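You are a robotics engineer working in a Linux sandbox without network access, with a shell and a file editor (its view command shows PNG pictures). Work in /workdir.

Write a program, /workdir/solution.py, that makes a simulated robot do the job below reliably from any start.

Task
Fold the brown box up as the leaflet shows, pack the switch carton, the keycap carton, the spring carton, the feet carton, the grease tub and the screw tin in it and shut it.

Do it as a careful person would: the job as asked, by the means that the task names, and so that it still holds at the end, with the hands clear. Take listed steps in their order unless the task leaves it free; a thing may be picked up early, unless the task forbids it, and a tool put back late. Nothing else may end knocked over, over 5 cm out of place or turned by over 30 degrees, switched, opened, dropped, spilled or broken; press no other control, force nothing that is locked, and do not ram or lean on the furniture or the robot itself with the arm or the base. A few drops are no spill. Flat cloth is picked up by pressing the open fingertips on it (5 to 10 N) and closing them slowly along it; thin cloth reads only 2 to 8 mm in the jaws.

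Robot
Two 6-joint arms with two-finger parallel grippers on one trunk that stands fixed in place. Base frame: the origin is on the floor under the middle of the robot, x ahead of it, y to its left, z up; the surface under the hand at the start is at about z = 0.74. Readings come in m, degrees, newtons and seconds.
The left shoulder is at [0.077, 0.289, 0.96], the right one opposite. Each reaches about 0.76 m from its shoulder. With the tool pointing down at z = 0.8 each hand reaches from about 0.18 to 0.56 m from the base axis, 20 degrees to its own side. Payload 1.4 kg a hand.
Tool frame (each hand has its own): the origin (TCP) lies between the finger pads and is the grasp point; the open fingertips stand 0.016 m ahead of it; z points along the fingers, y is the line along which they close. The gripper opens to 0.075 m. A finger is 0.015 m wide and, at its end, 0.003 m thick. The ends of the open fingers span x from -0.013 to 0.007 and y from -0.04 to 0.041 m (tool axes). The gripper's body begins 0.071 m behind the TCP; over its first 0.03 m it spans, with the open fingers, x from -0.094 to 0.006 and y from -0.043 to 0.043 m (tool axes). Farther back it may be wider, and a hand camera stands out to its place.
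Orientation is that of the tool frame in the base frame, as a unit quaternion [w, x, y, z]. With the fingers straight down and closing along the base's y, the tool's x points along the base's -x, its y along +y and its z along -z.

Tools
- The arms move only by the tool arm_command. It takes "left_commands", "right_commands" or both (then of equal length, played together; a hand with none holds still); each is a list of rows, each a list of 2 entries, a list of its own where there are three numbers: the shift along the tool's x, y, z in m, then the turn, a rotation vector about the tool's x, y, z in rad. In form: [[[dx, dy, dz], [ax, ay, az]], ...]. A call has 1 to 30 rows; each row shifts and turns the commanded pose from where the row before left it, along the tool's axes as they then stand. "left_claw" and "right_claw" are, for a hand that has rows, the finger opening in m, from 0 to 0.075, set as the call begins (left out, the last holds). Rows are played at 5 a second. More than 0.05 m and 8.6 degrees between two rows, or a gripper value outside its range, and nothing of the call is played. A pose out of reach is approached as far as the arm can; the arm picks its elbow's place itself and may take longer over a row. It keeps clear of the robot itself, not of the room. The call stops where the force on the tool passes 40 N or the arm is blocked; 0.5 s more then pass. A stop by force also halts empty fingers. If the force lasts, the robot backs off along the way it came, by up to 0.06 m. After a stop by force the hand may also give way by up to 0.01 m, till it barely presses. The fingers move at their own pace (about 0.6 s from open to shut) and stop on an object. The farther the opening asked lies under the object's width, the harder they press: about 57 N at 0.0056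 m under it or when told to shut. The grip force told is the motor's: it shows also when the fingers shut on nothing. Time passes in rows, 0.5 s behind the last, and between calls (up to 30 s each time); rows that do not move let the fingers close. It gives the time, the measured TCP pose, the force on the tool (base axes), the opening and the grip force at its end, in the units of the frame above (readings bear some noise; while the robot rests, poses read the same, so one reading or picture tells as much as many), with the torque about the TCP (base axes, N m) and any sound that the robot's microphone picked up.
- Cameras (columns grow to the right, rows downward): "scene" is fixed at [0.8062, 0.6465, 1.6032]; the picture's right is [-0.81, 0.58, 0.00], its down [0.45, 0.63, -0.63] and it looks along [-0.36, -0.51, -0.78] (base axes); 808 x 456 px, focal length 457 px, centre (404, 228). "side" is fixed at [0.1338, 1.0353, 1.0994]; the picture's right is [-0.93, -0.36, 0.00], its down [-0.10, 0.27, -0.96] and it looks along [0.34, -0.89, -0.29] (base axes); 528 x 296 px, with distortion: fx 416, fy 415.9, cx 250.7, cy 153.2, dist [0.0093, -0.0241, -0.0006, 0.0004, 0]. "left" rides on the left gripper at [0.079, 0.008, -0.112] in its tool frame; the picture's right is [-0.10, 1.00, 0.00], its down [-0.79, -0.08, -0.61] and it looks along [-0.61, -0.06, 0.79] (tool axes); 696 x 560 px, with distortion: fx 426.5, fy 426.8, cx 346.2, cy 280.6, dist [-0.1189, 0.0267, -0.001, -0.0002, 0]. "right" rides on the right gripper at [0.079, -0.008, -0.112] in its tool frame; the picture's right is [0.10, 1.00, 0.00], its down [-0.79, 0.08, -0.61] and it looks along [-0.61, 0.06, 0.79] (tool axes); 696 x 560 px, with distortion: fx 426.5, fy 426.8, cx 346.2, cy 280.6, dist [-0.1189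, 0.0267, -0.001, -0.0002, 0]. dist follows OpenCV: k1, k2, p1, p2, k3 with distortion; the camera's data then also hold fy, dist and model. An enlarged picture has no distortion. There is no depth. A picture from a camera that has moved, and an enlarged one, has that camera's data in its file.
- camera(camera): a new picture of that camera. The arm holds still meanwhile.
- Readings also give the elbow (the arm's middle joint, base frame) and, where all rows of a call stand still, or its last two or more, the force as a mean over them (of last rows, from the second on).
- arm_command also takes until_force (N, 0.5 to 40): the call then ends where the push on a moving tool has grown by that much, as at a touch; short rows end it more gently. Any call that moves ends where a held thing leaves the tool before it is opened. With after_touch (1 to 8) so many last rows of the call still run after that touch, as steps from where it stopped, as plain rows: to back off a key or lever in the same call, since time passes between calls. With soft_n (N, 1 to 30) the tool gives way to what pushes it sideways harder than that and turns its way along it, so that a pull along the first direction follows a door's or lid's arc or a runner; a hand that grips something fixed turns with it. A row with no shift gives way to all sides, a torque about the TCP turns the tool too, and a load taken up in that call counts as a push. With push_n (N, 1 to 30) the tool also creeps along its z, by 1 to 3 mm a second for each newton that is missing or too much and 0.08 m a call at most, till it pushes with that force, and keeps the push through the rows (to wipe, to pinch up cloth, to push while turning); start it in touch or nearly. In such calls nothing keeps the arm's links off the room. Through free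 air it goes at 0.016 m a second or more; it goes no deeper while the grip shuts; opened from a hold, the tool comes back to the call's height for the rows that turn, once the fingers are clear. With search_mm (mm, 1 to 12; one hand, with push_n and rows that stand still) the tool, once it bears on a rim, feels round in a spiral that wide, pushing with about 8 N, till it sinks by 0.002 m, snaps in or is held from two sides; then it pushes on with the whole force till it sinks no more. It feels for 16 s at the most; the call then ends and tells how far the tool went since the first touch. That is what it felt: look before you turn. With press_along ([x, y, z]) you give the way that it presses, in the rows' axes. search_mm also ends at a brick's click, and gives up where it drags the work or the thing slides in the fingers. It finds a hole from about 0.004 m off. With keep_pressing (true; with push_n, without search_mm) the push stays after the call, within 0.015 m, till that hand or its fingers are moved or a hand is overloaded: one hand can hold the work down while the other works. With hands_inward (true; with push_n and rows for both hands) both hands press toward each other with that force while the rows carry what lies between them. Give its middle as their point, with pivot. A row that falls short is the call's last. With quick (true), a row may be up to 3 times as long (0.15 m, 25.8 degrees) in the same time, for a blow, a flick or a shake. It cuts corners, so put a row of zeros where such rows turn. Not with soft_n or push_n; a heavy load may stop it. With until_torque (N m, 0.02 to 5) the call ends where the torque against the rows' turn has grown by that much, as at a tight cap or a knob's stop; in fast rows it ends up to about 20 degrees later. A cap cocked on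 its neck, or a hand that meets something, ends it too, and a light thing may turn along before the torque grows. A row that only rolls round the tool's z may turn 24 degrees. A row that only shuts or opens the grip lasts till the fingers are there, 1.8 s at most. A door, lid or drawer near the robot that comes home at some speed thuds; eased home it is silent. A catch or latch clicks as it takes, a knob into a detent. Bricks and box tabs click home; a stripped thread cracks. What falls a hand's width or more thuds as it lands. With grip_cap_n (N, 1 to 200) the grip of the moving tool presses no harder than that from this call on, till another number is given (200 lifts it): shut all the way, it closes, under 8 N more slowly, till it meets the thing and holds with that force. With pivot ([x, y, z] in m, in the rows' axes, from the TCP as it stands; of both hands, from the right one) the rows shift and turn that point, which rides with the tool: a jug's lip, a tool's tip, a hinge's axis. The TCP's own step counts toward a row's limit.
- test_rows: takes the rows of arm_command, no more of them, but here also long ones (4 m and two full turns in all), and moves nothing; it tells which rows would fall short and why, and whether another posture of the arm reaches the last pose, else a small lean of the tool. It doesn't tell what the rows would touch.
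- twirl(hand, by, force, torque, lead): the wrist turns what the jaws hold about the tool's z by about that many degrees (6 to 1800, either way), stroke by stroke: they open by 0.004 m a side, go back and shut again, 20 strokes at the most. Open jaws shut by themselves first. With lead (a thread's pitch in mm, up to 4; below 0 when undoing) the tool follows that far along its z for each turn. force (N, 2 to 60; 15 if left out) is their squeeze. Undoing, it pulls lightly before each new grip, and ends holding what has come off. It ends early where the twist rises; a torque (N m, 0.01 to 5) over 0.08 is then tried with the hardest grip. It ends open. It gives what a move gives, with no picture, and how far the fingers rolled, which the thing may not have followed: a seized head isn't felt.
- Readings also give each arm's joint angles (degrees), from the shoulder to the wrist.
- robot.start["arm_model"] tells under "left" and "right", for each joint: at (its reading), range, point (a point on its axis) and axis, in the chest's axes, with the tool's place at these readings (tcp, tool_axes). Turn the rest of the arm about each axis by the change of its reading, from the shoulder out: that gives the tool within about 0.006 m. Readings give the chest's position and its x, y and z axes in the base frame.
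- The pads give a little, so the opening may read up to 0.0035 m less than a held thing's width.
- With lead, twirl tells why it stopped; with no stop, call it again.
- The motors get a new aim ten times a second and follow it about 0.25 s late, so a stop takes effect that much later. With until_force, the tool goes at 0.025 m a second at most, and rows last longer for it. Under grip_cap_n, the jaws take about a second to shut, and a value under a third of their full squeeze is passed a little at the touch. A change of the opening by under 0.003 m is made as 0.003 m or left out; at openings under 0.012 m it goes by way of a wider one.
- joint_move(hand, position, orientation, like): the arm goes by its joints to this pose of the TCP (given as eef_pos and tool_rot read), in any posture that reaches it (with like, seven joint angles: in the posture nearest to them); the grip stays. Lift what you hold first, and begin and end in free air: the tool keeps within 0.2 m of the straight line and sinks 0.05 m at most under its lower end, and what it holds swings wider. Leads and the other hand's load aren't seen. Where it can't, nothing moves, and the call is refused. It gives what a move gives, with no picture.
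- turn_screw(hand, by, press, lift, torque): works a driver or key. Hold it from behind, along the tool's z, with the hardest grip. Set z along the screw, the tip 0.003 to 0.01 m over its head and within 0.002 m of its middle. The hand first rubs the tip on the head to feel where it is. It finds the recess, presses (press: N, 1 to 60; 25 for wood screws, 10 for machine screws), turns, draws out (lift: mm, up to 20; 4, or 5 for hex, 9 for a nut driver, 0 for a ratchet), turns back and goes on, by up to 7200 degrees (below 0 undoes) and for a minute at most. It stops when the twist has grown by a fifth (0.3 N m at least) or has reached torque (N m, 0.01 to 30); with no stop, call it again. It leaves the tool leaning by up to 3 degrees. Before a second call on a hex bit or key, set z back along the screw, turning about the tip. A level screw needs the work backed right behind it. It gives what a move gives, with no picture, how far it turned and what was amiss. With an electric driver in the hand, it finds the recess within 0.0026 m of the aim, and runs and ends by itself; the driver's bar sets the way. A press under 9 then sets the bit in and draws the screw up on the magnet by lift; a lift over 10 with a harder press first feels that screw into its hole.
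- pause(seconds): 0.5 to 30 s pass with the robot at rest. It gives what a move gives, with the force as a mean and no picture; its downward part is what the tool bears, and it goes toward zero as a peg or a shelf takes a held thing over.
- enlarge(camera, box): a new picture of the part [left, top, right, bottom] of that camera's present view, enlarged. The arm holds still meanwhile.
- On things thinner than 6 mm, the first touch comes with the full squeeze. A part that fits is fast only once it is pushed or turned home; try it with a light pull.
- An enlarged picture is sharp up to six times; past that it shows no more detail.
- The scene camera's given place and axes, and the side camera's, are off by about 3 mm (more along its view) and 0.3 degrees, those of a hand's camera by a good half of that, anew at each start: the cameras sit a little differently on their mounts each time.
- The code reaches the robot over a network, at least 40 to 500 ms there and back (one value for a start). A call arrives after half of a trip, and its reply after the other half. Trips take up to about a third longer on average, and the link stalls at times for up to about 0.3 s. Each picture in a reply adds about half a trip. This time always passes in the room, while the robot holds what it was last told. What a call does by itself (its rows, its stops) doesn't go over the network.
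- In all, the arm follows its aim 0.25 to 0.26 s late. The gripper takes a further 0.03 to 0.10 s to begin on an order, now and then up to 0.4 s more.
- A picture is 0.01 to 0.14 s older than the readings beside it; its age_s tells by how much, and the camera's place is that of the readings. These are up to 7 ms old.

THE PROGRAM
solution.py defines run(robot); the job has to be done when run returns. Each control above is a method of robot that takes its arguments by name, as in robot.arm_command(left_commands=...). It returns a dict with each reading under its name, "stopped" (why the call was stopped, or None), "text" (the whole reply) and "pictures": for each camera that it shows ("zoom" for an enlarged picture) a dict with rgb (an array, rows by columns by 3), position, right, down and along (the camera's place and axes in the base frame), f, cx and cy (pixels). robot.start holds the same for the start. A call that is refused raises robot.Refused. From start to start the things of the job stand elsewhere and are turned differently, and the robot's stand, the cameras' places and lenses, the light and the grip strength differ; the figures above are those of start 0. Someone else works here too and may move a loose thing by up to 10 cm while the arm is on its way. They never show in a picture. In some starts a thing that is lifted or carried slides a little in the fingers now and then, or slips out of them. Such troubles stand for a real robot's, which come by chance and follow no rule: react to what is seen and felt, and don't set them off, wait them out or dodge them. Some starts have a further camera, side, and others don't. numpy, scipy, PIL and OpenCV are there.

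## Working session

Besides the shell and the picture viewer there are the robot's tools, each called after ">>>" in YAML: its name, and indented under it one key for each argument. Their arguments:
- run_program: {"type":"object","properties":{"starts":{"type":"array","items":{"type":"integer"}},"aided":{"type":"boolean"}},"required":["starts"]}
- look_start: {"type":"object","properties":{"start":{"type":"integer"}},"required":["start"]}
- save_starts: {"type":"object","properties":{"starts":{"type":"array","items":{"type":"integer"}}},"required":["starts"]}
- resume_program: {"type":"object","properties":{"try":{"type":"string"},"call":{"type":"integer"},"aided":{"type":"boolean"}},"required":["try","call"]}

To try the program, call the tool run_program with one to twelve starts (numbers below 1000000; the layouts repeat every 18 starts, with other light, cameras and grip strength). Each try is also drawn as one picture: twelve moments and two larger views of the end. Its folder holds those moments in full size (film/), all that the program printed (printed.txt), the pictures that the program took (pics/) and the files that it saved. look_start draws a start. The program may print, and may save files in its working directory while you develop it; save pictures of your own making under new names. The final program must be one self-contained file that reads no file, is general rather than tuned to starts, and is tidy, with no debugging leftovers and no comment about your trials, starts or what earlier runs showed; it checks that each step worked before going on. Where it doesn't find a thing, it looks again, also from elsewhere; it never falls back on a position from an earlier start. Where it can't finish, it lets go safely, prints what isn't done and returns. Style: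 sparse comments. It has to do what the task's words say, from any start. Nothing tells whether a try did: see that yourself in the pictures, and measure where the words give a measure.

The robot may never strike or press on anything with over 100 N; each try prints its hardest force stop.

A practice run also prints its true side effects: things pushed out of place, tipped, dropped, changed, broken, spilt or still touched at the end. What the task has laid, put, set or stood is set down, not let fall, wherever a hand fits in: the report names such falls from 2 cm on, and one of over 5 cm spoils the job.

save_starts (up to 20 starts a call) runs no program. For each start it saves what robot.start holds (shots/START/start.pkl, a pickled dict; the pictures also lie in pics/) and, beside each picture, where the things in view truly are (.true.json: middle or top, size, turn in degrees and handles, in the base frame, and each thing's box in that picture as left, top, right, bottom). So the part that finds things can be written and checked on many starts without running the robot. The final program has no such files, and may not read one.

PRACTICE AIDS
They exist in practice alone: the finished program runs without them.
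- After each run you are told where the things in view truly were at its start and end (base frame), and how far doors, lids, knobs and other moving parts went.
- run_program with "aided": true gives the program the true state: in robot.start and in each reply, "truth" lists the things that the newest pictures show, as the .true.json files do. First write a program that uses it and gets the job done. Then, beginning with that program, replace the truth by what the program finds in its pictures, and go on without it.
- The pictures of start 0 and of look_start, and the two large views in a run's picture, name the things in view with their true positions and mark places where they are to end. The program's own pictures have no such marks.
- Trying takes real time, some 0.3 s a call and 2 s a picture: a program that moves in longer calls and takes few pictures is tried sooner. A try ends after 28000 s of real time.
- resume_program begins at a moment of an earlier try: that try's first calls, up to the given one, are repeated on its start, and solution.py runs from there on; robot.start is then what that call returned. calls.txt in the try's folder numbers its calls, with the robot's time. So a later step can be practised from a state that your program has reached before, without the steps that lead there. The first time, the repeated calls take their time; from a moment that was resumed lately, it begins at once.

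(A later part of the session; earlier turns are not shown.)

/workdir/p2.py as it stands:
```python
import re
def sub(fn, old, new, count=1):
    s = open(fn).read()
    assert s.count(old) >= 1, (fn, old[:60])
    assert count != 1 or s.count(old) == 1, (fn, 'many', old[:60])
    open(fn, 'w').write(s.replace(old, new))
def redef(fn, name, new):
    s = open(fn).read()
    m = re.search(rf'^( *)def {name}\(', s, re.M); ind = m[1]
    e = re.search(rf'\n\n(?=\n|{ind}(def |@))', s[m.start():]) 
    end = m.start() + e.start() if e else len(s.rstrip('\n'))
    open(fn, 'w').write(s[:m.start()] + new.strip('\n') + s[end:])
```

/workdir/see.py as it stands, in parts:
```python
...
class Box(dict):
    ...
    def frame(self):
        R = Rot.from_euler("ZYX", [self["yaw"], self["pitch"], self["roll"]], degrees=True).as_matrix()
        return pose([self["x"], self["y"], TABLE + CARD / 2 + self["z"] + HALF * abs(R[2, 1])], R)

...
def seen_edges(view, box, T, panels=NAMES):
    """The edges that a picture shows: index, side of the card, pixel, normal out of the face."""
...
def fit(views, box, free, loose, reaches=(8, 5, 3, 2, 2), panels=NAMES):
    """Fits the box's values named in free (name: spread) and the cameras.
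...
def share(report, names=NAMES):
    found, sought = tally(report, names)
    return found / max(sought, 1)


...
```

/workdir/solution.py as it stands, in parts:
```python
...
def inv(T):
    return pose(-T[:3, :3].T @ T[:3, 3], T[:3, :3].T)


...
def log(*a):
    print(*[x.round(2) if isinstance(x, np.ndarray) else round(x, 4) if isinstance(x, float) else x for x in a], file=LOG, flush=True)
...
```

```bash
cd /workdir && sed -n 10,72p job.py; grep -n "def find_blank" job.py; sed -n '/def find_blank/,/def calibrate/p' job.py; sed -n 10,108p fold.py; sed -n '/def ears/,/def front/p' fold.py
```

```text
def leaning(degrees, toward, y):
    """Tool axes: fingers down but leaning so that they point toward a compass angle; y is the closing line's angle."""
    heading = rot(EZ, toward) @ EX
    return rot(np.cross(heading, EZ), degrees) @ frame(-EZ, rot(EZ, y) @ EX)


def at(point, R, tip=TIP):
    """The tool pose that puts its point tip at a point given in mm."""
    return pose(np.asarray(point, float) / 1000 - R @ tip, R)


def crease(box, name):
    """A crease's frame: x across the flat panel, y along the crease from its middle, z out of the parent's inner face."""
    parent, point, axis, outline = PANELS[name]
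    middle = point + axis * ((outline - point) @ axis).mean()
    return box.panels()[parent] @ pose(middle, np.column_stack([np.cross(EZ, axis), -axis, EZ]))


def width(name):
    _, point, axis, outline = PANELS[name]
    return 1000 * ((outline - point) @ np.cross(EZ, axis)).max()


def polar(r, degrees, along=0.0):
    return np.array([r * math.cos(math.radians(degrees)), along, r * math.sin(math.radians(degrees))])


def astride(degrees, lean, flip):
    """Tool axes in a crease's frame, with the fingers flat along a panel folded that far."""
    z, x = -polar(1, degrees), flip * EY
    return np.column_stack([x, np.cross(z, x), z]) @ turn_about(0 * EY, EY, math.radians(lean))[:3, :3]


def corner(lean, y=0.0):
    """The point of the fingertip that leads when the hand leans."""
    return TIP + [-0.005 * np.clip(lean / 10, -1, 1), y / 1000, 0]


def settled(rest, held, seconds):
    """Where a crease springs back to after being held folded."""
    return max(rest, rest + (KEEP * held - SAG - rest) * (1 - math.exp(-seconds / CREEP)))


def sweep(turn):
    """About how far the hand goes when the joints turn that much."""
    return np.abs(turn * LEVERS).max()


def stride(a, b, step):
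    return list(np.linspace(a, b, math.ceil(sweep(b - a) / step + 1e-9) + 1)[1:])


def card_gap(box, points, names):
    least, frames = 1.0, box.panels()
    for name in names:
        outline = PANELS[name][3]
        p = apply(inv(frames[name]), points)
        edge = np.roll(outline, -1, 0) - outline
        normal = np.c_[edge[:, 1], -edge[:, 0]] / np.linalg.norm(edge, axis=1)[:, None]
        beside = (p[:, :2] @ normal.T - (outline[:, :2] * normal).sum(1)).max(1)
        least = min(least, np.hypot(np.maximum(beside, 0), p[:, 2]).min() - CARD / 2)
    return least

228:    def find_blank(self):
    def find_blank(self):
        for _ in range(3):
            scene = self.rig.picture("scene")
            self.box, report = fit([scene], seek_box(scene, Box(x=0.45, y=0.2)), dict(x=0.01, y=0.01, yaw=2), [None], (4, 3, 2, 2))
            log('blank', share(report), tally(report), [round(self.box[k], 3) for k in PLACE[:3]])
            if share(report) > 0.45:
                return
            self.rest(self.left)
            self.rest(self.right)
        raise Trouble("the blank isn't seen")

    def survey(self):
        """Finds the blank, and by it how far the arms and cameras truly are from where they read."""
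        rig = self.rig
        for arm in (self.right, self.left):
            rig.swing(arm, self.home(arm))
        self.find_blank()
        centre = pose([self.box["x"], self.box["y"], TABLE])
        stations = {
            self.left: [((-30, 130, 130), 0, 0, 0), ((-60, -10, 70), 0, 0, 10), ((-90, -20, 70), 35, 200, 20),
                        ((-50, -60, 130), 10, 0, 90), ((-20, 30, 90), 35, -80, 45), ((-30, 30, 80), 45, 0, 90),
                        ((-40, 40, 110), 10, 0, 160), ((-30, 90, 90), 0, 0, 90)],
            self.right: [((-80, -200, 130), 0, 0, 140), ((-50, -150, 120), 10, 60, 130), ((-30, -90, 80), 20, 60, 180),
                         ((-20, -30, 100), 40, 60, 150), ((-40, -60, 80), 35, 60, 70), ((-60, -120, 110), 30, 60, 220)]}
        views = {}
        for arm, places in stations.items():
            views[arm] = []
            for point, *angles in places:
                T = centre @ at(point, leaning(*angles))
                if arm.room(arm.joints(T)) > 3 and self.gap(arm, arm.joints(T), OPEN) > 0.035:
                    self.travel(arm, T, OPEN)
                    views[arm].append(rig.picture(arm.name))
            self.travel(arm, self.home(arm))
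            arm.mount = fit_mount(views[arm], arm.mount, arm.opening)
            for view in list(views[arm]):
                view.T = arm.true(view.q) @ arm.mount
                seek_camera(view, self.box)
                report = fit([view], self.box, {}, [(0.015, 3, view.T[:3, 3] + 0.15 * view.T[:3, 2])], (12, 8, 5, 3, 2, 2))[1]
                log(arm.name, 'view', round(share(report), 2), report[0, 1].sum())
                if share(report) < 0.6 or report[0, 1].sum() < 40:
                    views[arm].remove(view)
        before = self.box
        self.find_blank()
        if apart(before, self.box) > 0.006:
            raise Trouble("the blank has moved")
        if min(map(len, views.values())) < 2:
            raise Trouble("the hands' cameras don't show the blank")
        self.calibrate(views)

    def calibrate(self, views):

def stationed(box, station):
    return box.but(zip(PLACE, STATIONS[station] + (0, 0, 0)))


def apart(a, b):
    """About how far a corner of the base lies from its place in another state."""
    return math.hypot(a["x"] - b["x"], a["y"] - b["y"]) + 0.13 * math.radians(abs(a["yaw"] - b["yaw"]))


def blend(a, b, u):
    return a.but({key: a[key] + u * (b[key] - a[key]) for key in a})


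def tipped(box, degrees, hinge="back"):
    """The box tipped about a crease so that its front rises, or for less than 0 about its front crease."""
    rise = (PANELS[hinge][1][1] - HALF) * math.sin(math.radians(abs(degrees)))
    return box.but({hinge: box[hinge] + max(degrees, 0)}, roll=-degrees, z=rise)


def bent(box, name, by):
    """The box with a panel turned further; creases in a row share the turn."""
    names = lineage(name)[:-1] if name in ("inner", "tuck") else [name]
    return box.but({name: box[name] + by / len(names) for name in names})


def squared(box, name):
    return box.but({name: max(box[name], 91)}) if name in ("near", "far") else box


def slope(box):
    return box["front"] + box["rim"] + box["inner"]


def spread(box):
    """How wide the jaws that cradle the lid can be, with the lower finger above the table."""
    return 0.004 * round(np.interp(box["back"] + box["lid"], (22, 42), (8, 17)))


def face(box, name, r, off=0.0):
    """The point of a panel's outer face r (mm) from the middle of its crease, or off (mm) outside it."""
    return apply(crease(box, name), (polar(r, box[name]) + polar(1.5 + off, box[name] - 90)) / 1000)


class Grasp:
    """A hand's hold on a panel by its faces: r from the crease, along it, slanting toward its end."""

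    def __init__(self, name, r, along, slant, flip, inset=0.0):
        self.name, self.r, self.along, self.slant, self.flip, self.inset = name, r, along, slant, flip, inset

    def __repr__(self):
        return str((self.r, self.along, self.slant, self.flip))

    def tool(self, box, back=0.0, aside=0.0):
        degrees = box[self.name]
        return crease(box, self.name) @ at(polar(self.r, degrees, self.along) + polar(aside - self.inset, degrees - 90),
                                           astride(degrees, self.flip * self.slant, self.flip), TIP + EZ * back / 1000)


def wall_grasps(name):
    r, inset = (22, 3.5) if name == "front" else (33, 0.0)
    return [(0.1 * abs(slant) + 0.03 * abs(along), Grasp(name, r, along, slant, flip, inset))
            for along in (0, -25, 25, -45, 45) for slant in (0, 10, -10, 20, -20, 30, -30) for flip in (1, -1)]


class Folder(Worker):
    def inland(self, along=0.0):
        """How far a point of the near crease lies from the table's edge, in mm."""
        return 1000 * ((apply(crease(self.box, "near"), along / 1000 * EY) + self.offset)[0] - EDGE)

    def drag(self):
        """Presses the shut left fingers on the flat base and slides the blank till its near side juts over the table's edge."""
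        rig, arm = self.rig, self.left
        for _ in range(6):
            if abs(self.inland() - 19) < 7:
                return
            shift = np.array([(19 - self.inland()) / 1000, max(0.2 - self.box["y"], 0), 0])
            moved = self.box.but(x=self.box["x"] + shift[0], y=self.box["y"] + shift[1])

            def tool(way, lift=0.0):
                return self.box.frame @ at((way[0], 50, 1.5 + lift), leaning(0, 0, way[1]))

            options = [(-0.1 * way[0], arm, way, [(tool(way, lift), 0, self.box) for lift in (0, 40)] + [(shifted(tool(way), shift), 0, moved)])
                       for way in itertools.product((0, -30, -60), range(0, 360, 30))]
            way = self.choose(options, ("base", "near", "table"), "the base")[1]
            arm.contact = TIP
            self.travel(arm, tool(way, 40), 0.0)
            rig.move(arm, tool(way, 8), tool(way), step=0.008)
            rig.press(arm, -11 * EZ, 4)
            rig.press(arm, 4.7 * unit(shift) - 11 * EZ, 3)
            rig.move(arm, shifted(tool(way), 1.1 * shift), step=0.008)
            state(self, arm)
            rig.press(arm, -11 * EZ, 3)
            rig.press(arm, 0 * EZ, 3)
            rig.move(arm, shifted(arm.goal, 0.04 * EZ), step=0.015)
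            self.box = moved
            self.look(arm, x=0.015, y=0.015, yaw=5)
        raise Trouble("the blank doesn't slide")

    def ears(self):
        for side, across in (("near", 1), ("far", -1)):
            names = [name for name in offspring(side)[1:] if name not in self.locked]
            if names and self.weight is None:
                self.bring("ears")
            for name in names:
                if self.weight is None or name == names[0]:
                    self.rest(self.left)
                up = np.sign(crease(self.box, name)[2, 1])
                grasps = [(0.2 * abs(lean), Grasp(name, r, 8 * up, -up * (90 + lean), flip))
                          for r in (42, 38, 33) for lean in (0, 10, -10, -20, -30) for flip in (1, -1)]
                self.bend(name, grasps, 83, (152, 148, 144), (0, 14, 24), spots=[("inner", across * x, -172) for x in (75, 40, 0, -40)])
        self.rest(self.left)
        self.rest(self.right)

    def front(self):
```

```bash
cd /workdir && ls && grep -n "side, uv" see.py; grep -n "report" job.py; wc -l kin.py see.py things.py act.py job.py fold.py pack.py
```

```text
__pycache__
act.py
all.py
b1.pkl
b2.pkl
b_lid.pkl
b_new.pkl
b_old.pkl
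bench.py
bench2.py
cal.pkl
d.py
dev.py
devbase.py
devvis.py
dr.sh
dry.py
dry18.txt
e1.py
e10.py
e11.py
e12.py
e13.py
e14.py
e15.py
e16.py
e17.py
e2.py
e3.py
e4.py
e5.py
e6.py
e7.py
e70.py
e71.py
e72.py
e8.py
e80.py
e81.py
e82.py
e83.py
e84.py
e85.py
e9.py
e90.py
e91.py
e92.py
e93.py
e94.py
ed.py
ed2.py
ed3.py
ed4.py
exp1.py
exp2.py
final.py
fold.py
fold_old.py
fold_v2.py
h1.py
h2.py
head.txt
job.py
kin.py
last.sh
lg.sh
lg2.sh
lib.py
log.txt
mk.sh
o1.txt
o2.txt
p1.py
p2.py
p3.py
pack.py
pics
probe.npy
runs
see.py
see_v1.py
see_v2.py
sh.py
sheet0.png
shots
solution.py
specs
start0
strict.py
sum.py
t1.py
t10.py
t11.py
t12.py
t13.py
t14.py
t15.py
t16.py
t17.py
t18.py
t19.py
t2.py
t20.py
t21.py
t22.py
t23.py
t24.py
t25.py
t26.py
t27.py
t28.py
t29.py
t3.py
t30.py
t31.py
t32.py
t33.py
t34.py
t35.py
t36.py
t37.py
t38.py
t39.py
t4.py
t40.py
t5.py
t50.py
t51.py
t52.py
t53.py
t6.py
t60.py
t61.py
t62.py
t63.py
t64.py
t7.py
t8.py
t9.py
things.py
tidy.py
tl.sh
tmp.png
tmp1.png
tmp2.png
tv.py
v.py
vis.py
240:            index, side, uv, out = seen_edges(view, box, T, panels)
245:            matches.append((index, side, uv + shift[:, None] * out * scale, out / scale, weight))
252:                for view, T, (index, side, uv, out, _) in zip(views, cameras, matches)])
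424:    index, side, uv, out = seen_edges(view, box, view.T)
231:            self.box, report = fit([scene], seek_box(scene, Box(x=0.45, y=0.2)), dict(x=0.01, y=0.01, yaw=2), [None], (4, 3, 2, 2))
232:            log('blank', share(report), tally(report), [round(self.box[k], 3) for k in PLACE[:3]])
233:            if share(report) > 0.45:
265:                report = fit([view], self.box, {}, [(0.015, 3, view.T[:3, 3] + 0.15 * view.T[:3, 2])], (12, 8, 5, 3, 2, 2))[1]
266:                log(arm.name, 'view', round(share(report), 2), report[0, 1].sum())
267:                if share(report) < 0.6 or report[0, 1].sum() < 40:
304:        report = fit([view], self.box, {}, [(0.004, 0.3, self.box.frame[:3, 3])])[1]
306:        log('scene', share(report))
325:        box, report = fit(views, self.box, place, loose, (20, 12, 8, 5, 3, 2), sure)
326:        if share(report, sure) < 0.55:
328:            if share(found, sure) > 0.55 and tally(found, sure)[0] > max(40, 1.2 * tally(report, sure)[0]):
330:            elif share(report, sure) < 0.4:
339:        self.box, report = refit(views, box, free, loose)
342:        check(self, views, report, spreads, arms[0] if arms else None)
343:        if tally(report)[1] > 30 and share(report) < 0.35:
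346:        return report
   133 kin.py
   499 see.py
   137 things.py
   324 act.py
   395 job.py
   705 fold.py
   264 pack.py
  2457 total
```

```bash
cd /workdir && cat tidy.py | head -120; cat head.txt; cat mk.sh
```

```text
import ast,re,sys,builtins,symtable
DEV={'log','snap','state','tilt','fine','check','keep','save'}
def dev(node):
    if isinstance(node,ast.If): return not node.orelse and all(map(dev,node.body))
    return isinstance(node,ast.Expr) and isinstance(node.value,ast.Call) and getattr(node.value.func,'id',None) in DEV
text=open('head.txt').read()+''.join(open(n+'.py').read() for n in 'kin see things act job fold pack'.split())
text=re.sub(r'    def __repr__\(self\):\n.*\n\n','',text)
out=[]
for line in text.split('\n'):
    s=line.strip()
    if s.endswith('# dev') or s.startswith(('self.why','np.set_printoptions')): continue
    try: body=ast.parse(s).body
    except SyntaxError: body=[]
    if body and all(map(dev,body)): continue
    out.append(line)
text='\n'.join(out).rstrip()+'\n\n\ndef run(robot):\n    Job(robot).work()\n'
tree=ast.parse(text)
assert not [n for n in ast.walk(tree) if isinstance(n,ast.Name) and n.id in DEV|{'STRICT','open'}]
top=symtable.symtable(text,'s','exec'); defined={s.get_name() for s in top.get_symbols() if s.is_assigned() or s.is_imported()}
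def walk(t):
    for s in t.get_symbols():
        if s.is_global() and s.is_referenced() and s.get_name() not in defined and not hasattr(builtins,s.get_name()): print('UNDEFINED',s.get_name(),t.get_name())
    for c in t.get_children(): walk(c)
walk(top)
words=re.findall(r'\w+',text)
for n in defined|{n.name for n in ast.walk(tree) if isinstance(n,ast.FunctionDef)}|{n.attr for n in ast.walk(tree) if isinstance(n,ast.Attribute) and isinstance(n.ctx,ast.Store)}:
    if words.count(n)<2 and n not in('run','__init__'): print('UNUSED',n)
for f in ast.walk(tree):
    if isinstance(f,ast.FunctionDef):
        names=[n for n in ast.walk(f) if isinstance(n,ast.Name)]
        for v in {n.id for n in names if isinstance(n.ctx,ast.Store)}|{a.arg for a in f.args.args}:
            if v not in('_','self') and not any(n.id==v and isinstance(n.ctx,ast.Load) for n in names): print('UNUSED LOCAL',f.name,v)
for i,l in enumerate(text.split('\n')):
    if len(l)>150 or '; ' in l and '"' not in l and '#' not in l and not re.search(r'[a-z]; [a-z ]+[.,]',l): print('LINE',i+1,len(l),l.strip()[:80])
open(sys.argv[1] if len(sys.argv)>1 else 'solution.py','w').write(text); print(text.count('\n'),'lines')
"""Folds the brown box as its leaflet shows, packs the six spare parts in it and shuts it.

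A model of the blank (its place and the angle of each crease) is fitted to the edges in the pictures. Each grasp is
chosen from that model by reach and clearance, and each step is checked and, if need be, done again.
"""
#!/bin/bash
# usage: mk.sh exp.py [run checkpoint]
cd /workdir
if [ -n "$2" ]; then R="('$2','$3')"; grep -h "CHECKPOINT $3 " runs/$2/log.txt; else R=None; fi
(cat kin.py see.py things.py act.py job.py fold.py pack.py devvis.py dev.py; echo "RESUME=$R"; cat $1) > solution.py
python3 -m py_compile solution.py
```

```bash
cd /workdir && sed -n 228,262p see.py; sed -n 222,310p job.py; python3 tidy.py final.py
```

```text
def adjust(views, model, count, reaches, panels=NAMES):
    """Fits count unknowns of spread 1 so that the box's edges meet those in the pictures.

    model(x) gives the box and each view's camera frame. Returns x and, per view and
    panel, how many edge samples were found and how many were in sight."""
    x = np.zeros(count)
    for reach in reaches:
        box, cameras = model(x)
        matches = []
        for view, T in zip(views, cameras):
            index, side, uv, out = seen_edges(view, box, T, panels)
            # Close to a camera the coarse passes search over more pixels.
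            per_mm = view.f[0] / 1000 / ((edge_points(box)[0][index] - T[:3, 3]) @ T[:3, 2])
            scale = np.clip(per_mm, 1, min(reach / 2, 4))[:, None]
            shift, weight = find_steps(view, uv, out * scale, reach, lambda step: np.maximum(step, -0.6 * step))
            matches.append((index, side, uv + shift[:, None] * out * scale, out / scale, weight))

        def misses(x):
            box, cameras = model(x)
            points, _, normal = edge_points(box)
            return np.concatenate([
                ((view.pixels(points[index] + normal[index] * side[:, None] * CARD / 2, T) - uv) * out).sum(1)
                for view, T, (index, side, uv, out, _) in zip(views, cameras, matches)])

        x = robust_step(misses, x, np.concatenate([m[4] for m in matches]), reach)
    miss = np.split(np.abs(misses(x)), np.cumsum([len(m[0]) for m in matches])[:-1])
    report = np.array([[np.bincount(EDGE_PANEL[m[0]], w, len(NAMES)) for w in ((d < 1.3) * m[4], None)]
                       for m, d in zip(matches, miss)])
    for view, T in zip(views, model(x)[1]):
        view.T = T
    return x, report



    def pause(self, seconds):
        self.rig.call("pause", seconds=seconds)

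    # ------------------------------------------------------------ looking

    def find_blank(self):
        for _ in range(3):
            scene = self.rig.picture("scene")
            self.box, report = fit([scene], seek_box(scene, Box(x=0.45, y=0.2)), dict(x=0.01, y=0.01, yaw=2), [None], (4, 3, 2, 2))
            log('blank', share(report), tally(report), [round(self.box[k], 3) for k in PLACE[:3]])
            if share(report) > 0.45:
                return
            self.rest(self.left)
            self.rest(self.right)
        raise Trouble("the blank isn't seen")

    def survey(self):
        """Finds the blank, and by it how far the arms and cameras truly are from where they read."""
        rig = self.rig
        for arm in (self.right, self.left):
            rig.swing(arm, self.home(arm))
        self.find_blank()
        centre = pose([self.box["x"], self.box["y"], TABLE])
        stations = {
            self.left: [((-30, 130, 130), 0, 0, 0), ((-60, -10, 70), 0, 0, 10), ((-90, -20, 70), 35, 200, 20),
                        ((-50, -60, 130), 10, 0, 90), ((-20, 30, 90), 35, -80, 45), ((-30, 30, 80), 45, 0, 90),
                        ((-40, 40, 110), 10, 0, 160), ((-30, 90, 90), 0, 0, 90)],
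            self.right: [((-80, -200, 130), 0, 0, 140), ((-50, -150, 120), 10, 60, 130), ((-30, -90, 80), 20, 60, 180),
                         ((-20, -30, 100), 40, 60, 150), ((-40, -60, 80), 35, 60, 70), ((-60, -120, 110), 30, 60, 220)]}
        views = {}
        for arm, places in stations.items():
            views[arm] = []
            for point, *angles in places:
                T = centre @ at(point, leaning(*angles))
                if arm.room(arm.joints(T)) > 3 and self.gap(arm, arm.joints(T), OPEN) > 0.035:
                    self.travel(arm, T, OPEN)
                    views[arm].append(rig.picture(arm.name))
            self.travel(arm, self.home(arm))
            arm.mount = fit_mount(views[arm], arm.mount, arm.opening)
            for view in list(views[arm]):
                view.T = arm.true(view.q) @ arm.mount
                seek_camera(view, self.box)
                report = fit([view], self.box, {}, [(0.015, 3, view.T[:3, 3] + 0.15 * view.T[:3, 2])], (12, 8, 5, 3, 2, 2))[1]
                log(arm.name, 'view', round(share(report), 2), report[0, 1].sum())
                if share(report) < 0.6 or report[0, 1].sum() < 40:
                    views[arm].remove(view)
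        before = self.box
        self.find_blank()
        if apart(before, self.box) > 0.006:
            raise Trouble("the blank has moved")
        if min(map(len, views.values())) < 2:
            raise Trouble("the hands' cameras don't show the blank")
        self.calibrate(views)

    def calibrate(self, views):
        """Finds the joints' zero errors and the blank's place that together explain the hand cameras' views."""
        box, B = self.box, self.box.frame
        spread = np.radians([1, 1.5, 2, 3, 2, 3])
        points = apply(inv(B), edge_points(box)[0] + EZ * CARD / 2)
        seen = {view: seen_edges(view, box, view.T) for arm in views for view in views[arm]}

        def placed(x):
            return box.but(x=box["x"] + 0.005 * x[0], y=box["y"] + 0.005 * x[1], yaw=box["yaw"] + 0.4 * x[2])

        def misses(x):
            out, moved = [x], apply(placed(x).frame, points)
            for arm, zero in zip(views, x[3:].reshape(2, 6) * spread):
                for view in views[arm]:
                    index, _, uv, normal = seen[view]
                    miss = ((view.pixels(moved[index], arm.chain.forward(view.q + zero) @ arm.mount) - uv) * normal).sum(1)
                    out.append(miss * 1.5 / math.sqrt(len(miss)) * (1 + np.mean(miss ** 2) / 16) ** -0.3)
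            return np.concatenate(out)

        result = least_squares(misses, np.zeros(15))
        log('calibration', result.x, 'px', np.array([np.linalg.norm(m) / 1.5 for m in np.split(result.fun[15:], np.cumsum([len(s[0]) for s in seen.values()])[:-1])]))
        self.box = placed(result.x)
        self.offset = (B - self.box.frame)[:3, 3]
        for arm, zero in zip(views, result.x[3:].reshape(2, 6) * spread):
            arm.zero = zero
        view = self.overview()
        view.T = self.box.frame @ inv(B) @ view.T
        report = fit([view], self.box, {}, [(0.004, 0.3, self.box.frame[:3, 3])])[1]
        self.rig.fixed["scene"].T = view.T @ inv(view.told) @ self.rig.fixed["scene"].told
        log('scene', share(report))

    def overview(self, room=1.7):
        corners = np.concatenate([apply(T, PANELS[name][3]) for name, T in self.box.panels().items()])
        middle = (corners.min(0) + corners.max(0)) / 2
UNDEFINED self top
UNUSED LOCAL seek_camera side
UNUSED LOCAL seek_camera uv
UNUSED LOCAL calibrate report
LINE 1638 105 grasps holds (cost, grasp); the hand may come at a low panel steeper, by one of 
2420 lines
```

```bash
cd /workdir && sed -n 420,432p see.py; python3 - <<'E'
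from p2 import *
sub('see.py',"    index, side, uv, out = seen_edges(view, box, view.T)\n","    index, _, _, out = seen_edges(view, box, view.T)\n")
sub('job.py',"""        report = fit([view], self.box, {}, [(0.004, 0.3, self.box.frame[:3, 3])])[1]
        self.rig.fixed["scene"].T = view.T @ inv(view.told) @ self.rig.fixed["scene"].told
        log('scene', share(report))
""","""        fit([view], self.box, {}, [(0.004, 0.3, self.box.frame[:3, 3])])
        self.rig.fixed["scene"].T = view.T @ inv(view.told) @ self.rig.fixed["scene"].told
""")
E
python3 tidy.py; sed -n 420,436p see.py; grep -n "print(" solution.py
```

```text
def seek_camera(view, box, pixels=60, degrees=6):
    """Turns the camera to where the box's edges best meet the picture's."""
    index, side, uv, out = seen_edges(view, box, view.T)
    if len(index) < 10:
        return
    points = edge_points(box)[0][index]
    maps = edge_maps(view, 3)
    step = 4 / view.f[0]
    pans = np.arange(-(pixels // 4), pixels // 4 + 1) * step
    best = (-1, None)
    for roll in np.radians(np.arange(-degrees, degrees + 0.1, 1.5)):
UNDEFINED self top
LINE 1638 105 grasps holds (cost, grasp); the hand may come at a low panel steeper, by one of 
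2420 lines


def seek_camera(view, box, pixels=60, degrees=6):
    """Turns the camera to where the box's edges best meet the picture's."""
    index, _, _, out = seen_edges(view, box, view.T)
    if len(index) < 10:
        return
    points = edge_points(box)[0][index]
    maps = edge_maps(view, 3)
    step = 4 / view.f[0]
    pans = np.arange(-(pixels // 4), pixels // 4 + 1) * step
    best = (-1, None)
    for roll in np.radians(np.arange(-degrees, degrees + 0.1, 1.5)):
        def turned(a, b):
            return view.T @ pose([0, 0, 0], Rot.from_rotvec([a, b, roll]).as_matrix())
        base = view.pixels(points, turned(0, 0))
        da, db = ((view.pixels(points, turned(*d)) - base) / 0.02 for d in ((0.02, 0), (0, 0.02)))
2328:                print(f"Trouble setting the {thing.name} down: {trouble}.")
2411:                    print(f"Trouble {what}: {trouble}.")
2414:                print("Not done: " + ", ".join(step[0] for step in steps[i:]) + ".")
2416:        print("The box is folded, packed and shut.")
```

>>> run_program:
  starts: [38,39,47,49]

```text
start 38: the program ran to its end; ended at 1947 s after 843 calls; force stops 0; side effects: none; picture: runs/088_start38/film.png
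truly, at the start (base frame, m): brown box middle [0.454, 0.204, 0.741], turned -6.0 degrees; switch carton middle [0.387, -0.074, 0.762], turned -93.0 degrees; brown box inside top [0.454, 0.206, 0.743], turned -6.0 degrees; keycap carton middle [0.477, -0.16, 0.763], turned -93.0 degrees; spring carton middle [0.576, -0.086, 0.761], turned -93.0 degrees; feet carton middle [0.382, -0.154, 0.761], turned -93.0 degrees; grease tub middle [0.481, -0.08, 0.762], turned -93.0 degrees; screw tin middle [0.571, -0.166, 0.761], turned -93.0 degrees; brown box left front ear middle [0.315, 0.111, 0.741], turned to -0.0 degrees (shut 90.0, open 0.0); brown box left side middle [0.327, 0.218, 0.741], turned to 0.0 degrees (shut 90.0, open 0.0); brown box wall top middle [0.439, 0.067, 0.741], turned to -0.0 degrees (shut 90.0, open 0.0); brown box inner wall middle [0.436, 0.038, 0.741], turned to -0.0 degrees (shut 90.0, open 0.0); brown box front wall middle [0.443, 0.097, 0.741], turned to -0.0 degrees (shut 90.0, open 0.0); brown box left back ear middle [0.338, 0.325, 0.741], turned to 0.0 degrees (shut 90.0, open 0.0); spare parts board middle [0.479, -0.12, 0.746], turned -93.0 degrees; brown box right front ear middle [0.57, 0.084, 0.741], turned to -0.0 degrees (shut 90.0, open 0.0)
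truly, at the end (base frame, m): brown box middle [0.377, 0.11, 0.741], turned -2.0 degrees; switch carton middle [0.417, 0.14, 0.753], turned -92.0 degrees; brown box inside top [0.377, 0.112, 0.743], turned -2.0 degrees; keycap carton middle [0.318, 0.151, 0.754], turned -93.0 degrees; spring carton middle [0.371, 0.14, 0.752], turned -92.0 degrees; feet carton middle [0.322, 0.087, 0.752], turned 178.0 degrees; grease tub middle [0.42, 0.08, 0.753], turned -8.0 degrees; screw tin middle [0.375, 0.085, 0.752], turned -156.0 degrees; brown box left lid wing middle [0.28, 0.118, 0.775], turned to 88.1 degrees (shut 90.0, open 0.0); brown box left side middle [0.276, 0.114, 0.768], turned to 89.7 degrees (shut 90.0, open 0.0); brown box left back ear middle [0.308, 0.191, 0.768], turned to 89.8 degrees (shut 90.0, open 0.0); brown box lid middle [0.378, 0.118, 0.795], turned to 91.8 degrees (shut 90.0, open 0.0); brown box left front ear middle [0.302, 0.035, 0.768], turned to 89.6 degrees (shut 90.0, open 0.0); brown box back wall middle [0.381, 0.193, 0.768], turned to 87.6 degrees (shut 90.0, open 0.0); brown box wall top middle [0.374, 0.032, 0.795], turned to 87.5 degrees (shut 90.0, open 0.0); brown box lid flap middle [0.375, 0.04, 0.774], turned to 87.9 degrees (shut 90.0, open 0.0)
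truly, parts that move: brown box left front ear turns from 90 (shut) to 0 (open) degrees: -0 at the start, -19.8 to 151.7 on the way, 89.6 at the end; brown box left side turns from 90 (shut) to 0 (open) degrees: 0 at the start, 0 to 144.8 on the way, 89.7 at the end; brown box wall top turns from 90 (shut) to 0 (open) degrees: -0 at the start, -0.2 to 98.4 on the way, 87.5 at the end; brown box inner wall turns from 90 (shut) to 0 (open) degrees: -0 at the start, -0.3 to 112.5 on the way, 91.8 at the end; brown box front wall turns from 90 (shut) to 0 (open) degrees: -0 at the start, -0.8 to 90.5 on the way, 89.5 at the end; brown box left back ear turns from 90 (shut) to 0 (open) degrees: 0 at the start, -20.1 to 151.9 on the way, 89.8 at the end; brown box right front ear turns from 90 (shut) to 0 (open) degrees: -0 at the start, -28.6 to 152.4 on the way, 89.6 at the end; brown box left lid wing turns from 90 (shut) to 0 (open) degrees: 0 at the start, 0 to 148.9 on the way, 88.1 at the end
Trouble raising the sides: a move was stopped: stopped in row 1 (left hand): the held thing left the tool; the commanded pose is now the measured one.
The box is folded, packed and shut.

start 39: the program ran to its end; ended at 1672 s after 863 calls; force stops 0; side effects: none; picture: runs/088_start39/film.png
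truly, at the start (base frame, m): brown box middle [0.459, 0.234, 0.741], turned -11.0 degrees; switch carton middle [0.357, -0.086, 0.762], turned -91.0 degrees; brown box inside top [0.46, 0.236, 0.743], turned -11.0 degrees; keycap carton middle [0.45, -0.168, 0.763], turned -91.0 degrees; spring carton middle [0.547, -0.089, 0.761], turned -91.0 degrees; feet carton middle [0.355, -0.166, 0.761], turned -91.0 degrees; grease tub middle [0.452, -0.088, 0.762], turned -91.0 degrees; screw tin middle [0.545, -0.169, 0.761], turned -91.0 degrees; brown box left front ear middle [0.314, 0.152, 0.741], turned to -0.0 degrees (shut 90.0, open 0.0); brown box wall top middle [0.434, 0.098, 0.741], turned to -0.0 degrees (shut 90.0, open 0.0); brown box inner wall middle [0.429, 0.069, 0.741], turned to -0.0 degrees (shut 90.0, open 0.0); brown box front wall middle [0.439, 0.127, 0.741], turned to -0.0 degrees (shut 90.0, open 0.0); brown box left side middle [0.333, 0.258, 0.741], turned to 0.0 degrees (shut 90.0, open 0.0); brown box left back ear middle [0.353, 0.363, 0.741], turned to 0.0 degrees (shut 90.0, open 0.0); brown box right front ear middle [0.565, 0.105, 0.741], turned to -0.0 degrees (shut 90.0, open 0.0); brown box back wall middle [0.479, 0.34, 0.741], turned to -0.0 degrees (shut 90.0, open 0.0)
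truly, at the end (base frame, m): brown box middle [0.388, 0.1, 0.741], turned -5.0 degrees; switch carton middle [0.43, 0.133, 0.753], turned -96.0 degrees; brown box inside top [0.388, 0.102, 0.743], turned -5.0 degrees; keycap carton middle [0.331, 0.143, 0.754], turned -96.0 degrees; spring carton middle [0.381, 0.147, 0.752], turned -95.0 degrees; feet carton middle [0.334, 0.08, 0.752], turned 175.0 degrees; grease tub middle [0.429, 0.069, 0.753], turned -6.0 degrees; screw tin middle [0.384, 0.075, 0.752], turned -171.0 degrees; brown box left back ear middle [0.323, 0.185, 0.768], turned to 89.7 degrees (shut 90.0, open 0.0); spare parts board middle [0.451, -0.128, 0.746], turned -91.0 degrees; brown box back wall middle [0.395, 0.183, 0.768], turned to 87.6 degrees (shut 90.0, open 0.0); brown box wall top middle [0.381, 0.022, 0.795], turned to 87.2 degrees (shut 90.0, open 0.0); brown box left front ear middle [0.309, 0.029, 0.768], turned to 89.6 degrees (shut 90.0, open 0.0); brown box front wall middle [0.38, 0.019, 0.768], turned to 89.5 degrees (shut 90.0, open 0.0); brown box inner wall middle [0.381, 0.026, 0.769], turned to 92.0 degrees (shut 90.0, open 0.0); brown box lid flap middle [0.381, 0.03, 0.773], turned to 87.5 degrees (shut 90.0, open 0.0)
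truly, parts that move: brown box left front ear turns from 90 (shut) to 0 (open) degrees: -0 at the start, -17.9 to 151.4 on the way, 89.6 at the end; brown box wall top turns from 90 (shut) to 0 (open) degrees: -0 at the start, -0.1 to 96.6 on the way, 87.2 at the end; brown box inner wall turns from 90 (shut) to 0 (open) degrees: -0 at the start, -0 to 109.5 on the way, 92 at the end; brown box front wall turns from 90 (shut) to 0 (open) degrees: -0 at the start, -1 to 90.6 on the way, 89.5 at the end; brown box left side turns from 90 (shut) to 0 (open) degrees: 0 at the start, 0 to 144 on the way, 89.7 at the end; brown box left back ear turns from 90 (shut) to 0 (open) degrees: 0 at the start, -18.2 to 151.8 on the way, 89.7 at the end; brown box right front ear turns from 90 (shut) to 0 (open) degrees: -0 at the start, -29.8 to 153 on the way, 89.6 at the end; brown box back wall turns from 90 (shut) to 0 (open) degrees: -0 at the start, -1.4 to 90.6 on the way, 87.6 at the end
Trouble folding the wings: the left hand has no hold on the far wing panel.
The box is folded, packed and shut.

start 47: the program ran to its end; ended at 2027 s after 973 calls; force stops 0; side effects: none; picture: runs/088_start47/film.png
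truly, at the start (base frame, m): brown box middle [0.414, 0.134, 0.741], turned 6.0 degrees; switch carton middle [0.352, -0.121, 0.762], turned -85.0 degrees; brown box inside top [0.414, 0.136, 0.743], turned 6.0 degrees; keycap carton middle [0.454, -0.192, 0.763], turned -85.0 degrees; spring carton middle [0.542, -0.104, 0.761], turned -85.0 degrees; feet carton middle [0.359, -0.201, 0.761], turned -85.0 degrees; grease tub middle [0.447, -0.113, 0.762], turned -85.0 degrees; screw tin middle [0.549, -0.184, 0.761], turned -85.0 degrees; spare parts board middle [0.45, -0.153, 0.746], turned -85.0 degrees; brown box left side middle [0.286, 0.121, 0.741], turned to -0.0 degrees (shut 90.0, open 0.0); brown box left front ear middle [0.297, 0.014, 0.741], turned to -0.0 degrees (shut 90.0, open 0.0); brown box inner wall middle [0.43, -0.033, 0.741], turned to -0.0 degrees (shut 90.0, open 0.0); brown box left back ear middle [0.276, 0.228, 0.741], turned to 0.0 degrees (shut 90.0, open 0.0); brown box wall top middle [0.427, -0.004, 0.741], turned to -0.0 degrees (shut 90.0, open 0.0); brown box front wall middle [0.425, 0.026, 0.741], turned to -0.0 degrees (shut 90.0, open 0.0); brown box back wall middle [0.403, 0.242, 0.741], turned to -0.0 degrees (shut 90.0, open 0.0)
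truly, at the end (base frame, m): brown box middle [0.395, 0.11, 0.741], turned -4.0 degrees; switch carton middle [0.436, 0.136, 0.753], turned -94.0 degrees; brown box inside top [0.395, 0.112, 0.743], turned -4.0 degrees; keycap carton middle [0.339, 0.151, 0.754], turned -94.0 degrees; spring carton middle [0.389, 0.152, 0.752], turned -94.0 degrees; feet carton middle [0.342, 0.088, 0.752], turned 178.0 degrees; grease tub middle [0.43, 0.078, 0.753], turned 0.0 degrees; screw tin middle [0.549, -0.184, 0.761], turned -85.0 degrees; spare parts board middle [0.45, -0.153, 0.746], turned -85.0 degrees; brown box wall top middle [0.39, 0.031, 0.795], turned to 87.8 degrees (shut 90.0, open 0.0); brown box left front ear middle [0.317, 0.036, 0.768], turned to 89.6 degrees (shut 90.0, open 0.0); brown box front wall middle [0.39, 0.028, 0.768], turned to 89.5 degrees (shut 90.0, open 0.0); brown box inner wall middle [0.39, 0.035, 0.769], turned to 91.4 degrees (shut 90.0, open 0.0); brown box right front ear middle [0.462, 0.027, 0.768], turned to 89.6 degrees (shut 90.0, open 0.0); brown box left lid wing middle [0.31, 0.291, 0.827], turned to 93.8 degrees (shut 90.0, open 0.0); brown box left side middle [0.293, 0.116, 0.768], turned to 89.1 degrees (shut 90.0, open 0.0)
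truly, parts that move: brown box left side turns from 90 (shut) to 0 (open) degrees: -0 at the start, -0 to 148.2 on the way, 89.1 at the end; brown box left front ear turns from 90 (shut) to 0 (open) degrees: -0 at the start, -28.1 to 153.1 on the way, 89.6 at the end; brown box inner wall turns from 90 (shut) to 0 (open) degrees: -0 at the start, -0 to 106.9 on the way, 91.4 at the end; brown box left back ear turns from 90 (shut) to 0 (open) degrees: 0 at the start, -28.5 to 150.7 on the way, 89.7 at the end; brown box wall top turns from 90 (shut) to 0 (open) degrees: -0 at the start, -0.3 to 98.5 on the way, 87.8 at the end; brown box front wall turns from 90 (shut) to 0 (open) degrees: -0 at the start, -3.6 to 91.2 on the way, 89.5 at the end; brown box back wall turns from 90 (shut) to 0 (open) degrees: -0 at the start, -1.4 to 16.8 on the way, 16.8 at the end; brown box left lid wing turns from 90 (shut) to 0 (open) degrees: 0 at the start, 0 to 156.7 on the way, 93.8 at the end
Trouble packing the grease tub: the grease tub doesn't get into the box.
Trouble packing the grease tub: the grease tub doesn't get into the box.
Trouble packing the grease tub: the grease tub doesn't get into the box.
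Trouble packing the grease tub: the grease tub doesn't get into the box.
Trouble packing the grease tub: the grease tub doesn't get into the box.
Trouble packing the grease tub: the grease tub doesn't get into the box.
Not done: packing the grease tub, packing the screw tin, shutting the box.

start 49: the program ran to its end; ended at 1880 s after 1018 calls; force stops 0; side effects: none; picture: runs/088_start49/film.png
truly, at the start (base frame, m): brown box middle [0.488, 0.189, 0.741], turned 4.0 degrees; switch carton middle [0.353, -0.103, 0.762], turned -83.0 degrees; brown box inside top [0.488, 0.191, 0.743], turned 4.0 degrees; keycap carton middle [0.457, -0.171, 0.763], turned -83.0 degrees; spring carton middle [0.541, -0.08, 0.761], turned -83.0 degrees; feet carton middle [0.363, -0.183, 0.761], turned -83.0 degrees; grease tub middle [0.447, -0.091, 0.762], turned -83.0 degrees; screw tin middle [0.551, -0.159, 0.761], turned -83.0 degrees; brown box left front ear middle [0.368, 0.073, 0.741], turned to -0.0 degrees (shut 90.0, open 0.0); brown box left side middle [0.36, 0.18, 0.741], turned to 0.0 degrees (shut 90.0, open 0.0); spare parts board middle [0.452, -0.131, 0.746], turned -83.0 degrees; brown box front wall middle [0.496, 0.081, 0.741], turned to -0.0 degrees (shut 90.0, open 0.0); brown box wall top middle [0.498, 0.051, 0.741], turned to -0.0 degrees (shut 90.0, open 0.0); brown box left back ear middle [0.353, 0.287, 0.741], turned to 0.0 degrees (shut 90.0, open 0.0); brown box inner wall middle [0.5, 0.022, 0.741], turned to -0.0 degrees (shut 90.0, open 0.0); brown box back wall middle [0.481, 0.297, 0.741], turned to -0.0 degrees (shut 90.0, open 0.0)
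truly, at the end (base frame, m): brown box middle [0.383, 0.1, 0.741], turned -4.0 degrees; switch carton middle [0.433, 0.136, 0.753], turned -94.0 degrees; brown box inside top [0.383, 0.102, 0.743], turned -4.0 degrees; keycap carton middle [0.328, 0.148, 0.754], turned -94.0 degrees; spring carton middle [0.382, 0.148, 0.752], turned -95.0 degrees; feet carton middle [0.327, 0.081, 0.752], turned 177.0 degrees; grease tub middle [0.427, 0.069, 0.753], turned 3.0 degrees; screw tin middle [0.383, 0.078, 0.752], turned -162.0 degrees; brown box left lid wing middle [0.286, 0.111, 0.773], turned to 88.0 degrees (shut 90.0, open 0.0); brown box left side middle [0.281, 0.108, 0.768], turned to 89.3 degrees (shut 90.0, open 0.0); brown box left back ear middle [0.317, 0.183, 0.768], turned to 90.9 degrees (shut 90.0, open 0.0); brown box lid middle [0.383, 0.106, 0.794], turned to 91.7 degrees (shut 90.0, open 0.0); brown box left front ear middle [0.305, 0.028, 0.768], turned to 89.6 degrees (shut 90.0, open 0.0); brown box back wall middle [0.389, 0.182, 0.768], turned to 88.8 degrees (shut 90.0, open 0.0); brown box wall top middle [0.377, 0.022, 0.795], turned to 85.6 degrees (shut 90.0, open 0.0); brown box lid flap middle [0.377, 0.03, 0.771], turned to 88.3 degrees (shut 90.0, open 0.0)
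truly, parts that move: brown box left front ear turns from 90 (shut) to 0 (open) degrees: -0 at the start, -17.7 to 151.5 on the way, 89.6 at the end; brown box left side turns from 90 (shut) to 0 (open) degrees: 0 at the start, 0 to 144 on the way, 89.3 at the end; brown box front wall turns from 90 (shut) to 0 (open) degrees: -0 at the start, -1.5 to 90.6 on the way, 89.5 at the end; brown box wall top turns from 90 (shut) to 0 (open) degrees: -0 at the start, -0.2 to 97.7 on the way, 85.6 at the end; brown box left back ear turns from 90 (shut) to 0 (open) degrees: 0 at the start, -17.9 to 151.4 on the way, 90.9 at the end; brown box inner wall turns from 90 (shut) to 0 (open) degrees: -0 at the start, -0.2 to 110.1 on the way, 93.6 at the end; brown box back wall turns from 90 (shut) to 0 (open) degrees: -0 at the start, -1.3 to 90.5 on the way, 88.8 at the end; brown box left lid wing turns from 90 (shut) to 0 (open) degrees: 0 at the start, 0 to 147.2 on the way, 88 at the end
Trouble raising the sides: a move was stopped: stopped in row 10 (left hand): the held thing left the tool; the commanded pose is now the measured one.
Trouble raising the lid: no hand gets at the front panel.
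Trouble shutting the box: the box doesn't look as expected.
Trouble shutting the box: no hand gets at the box.
The box is folded, packed and shut.
```

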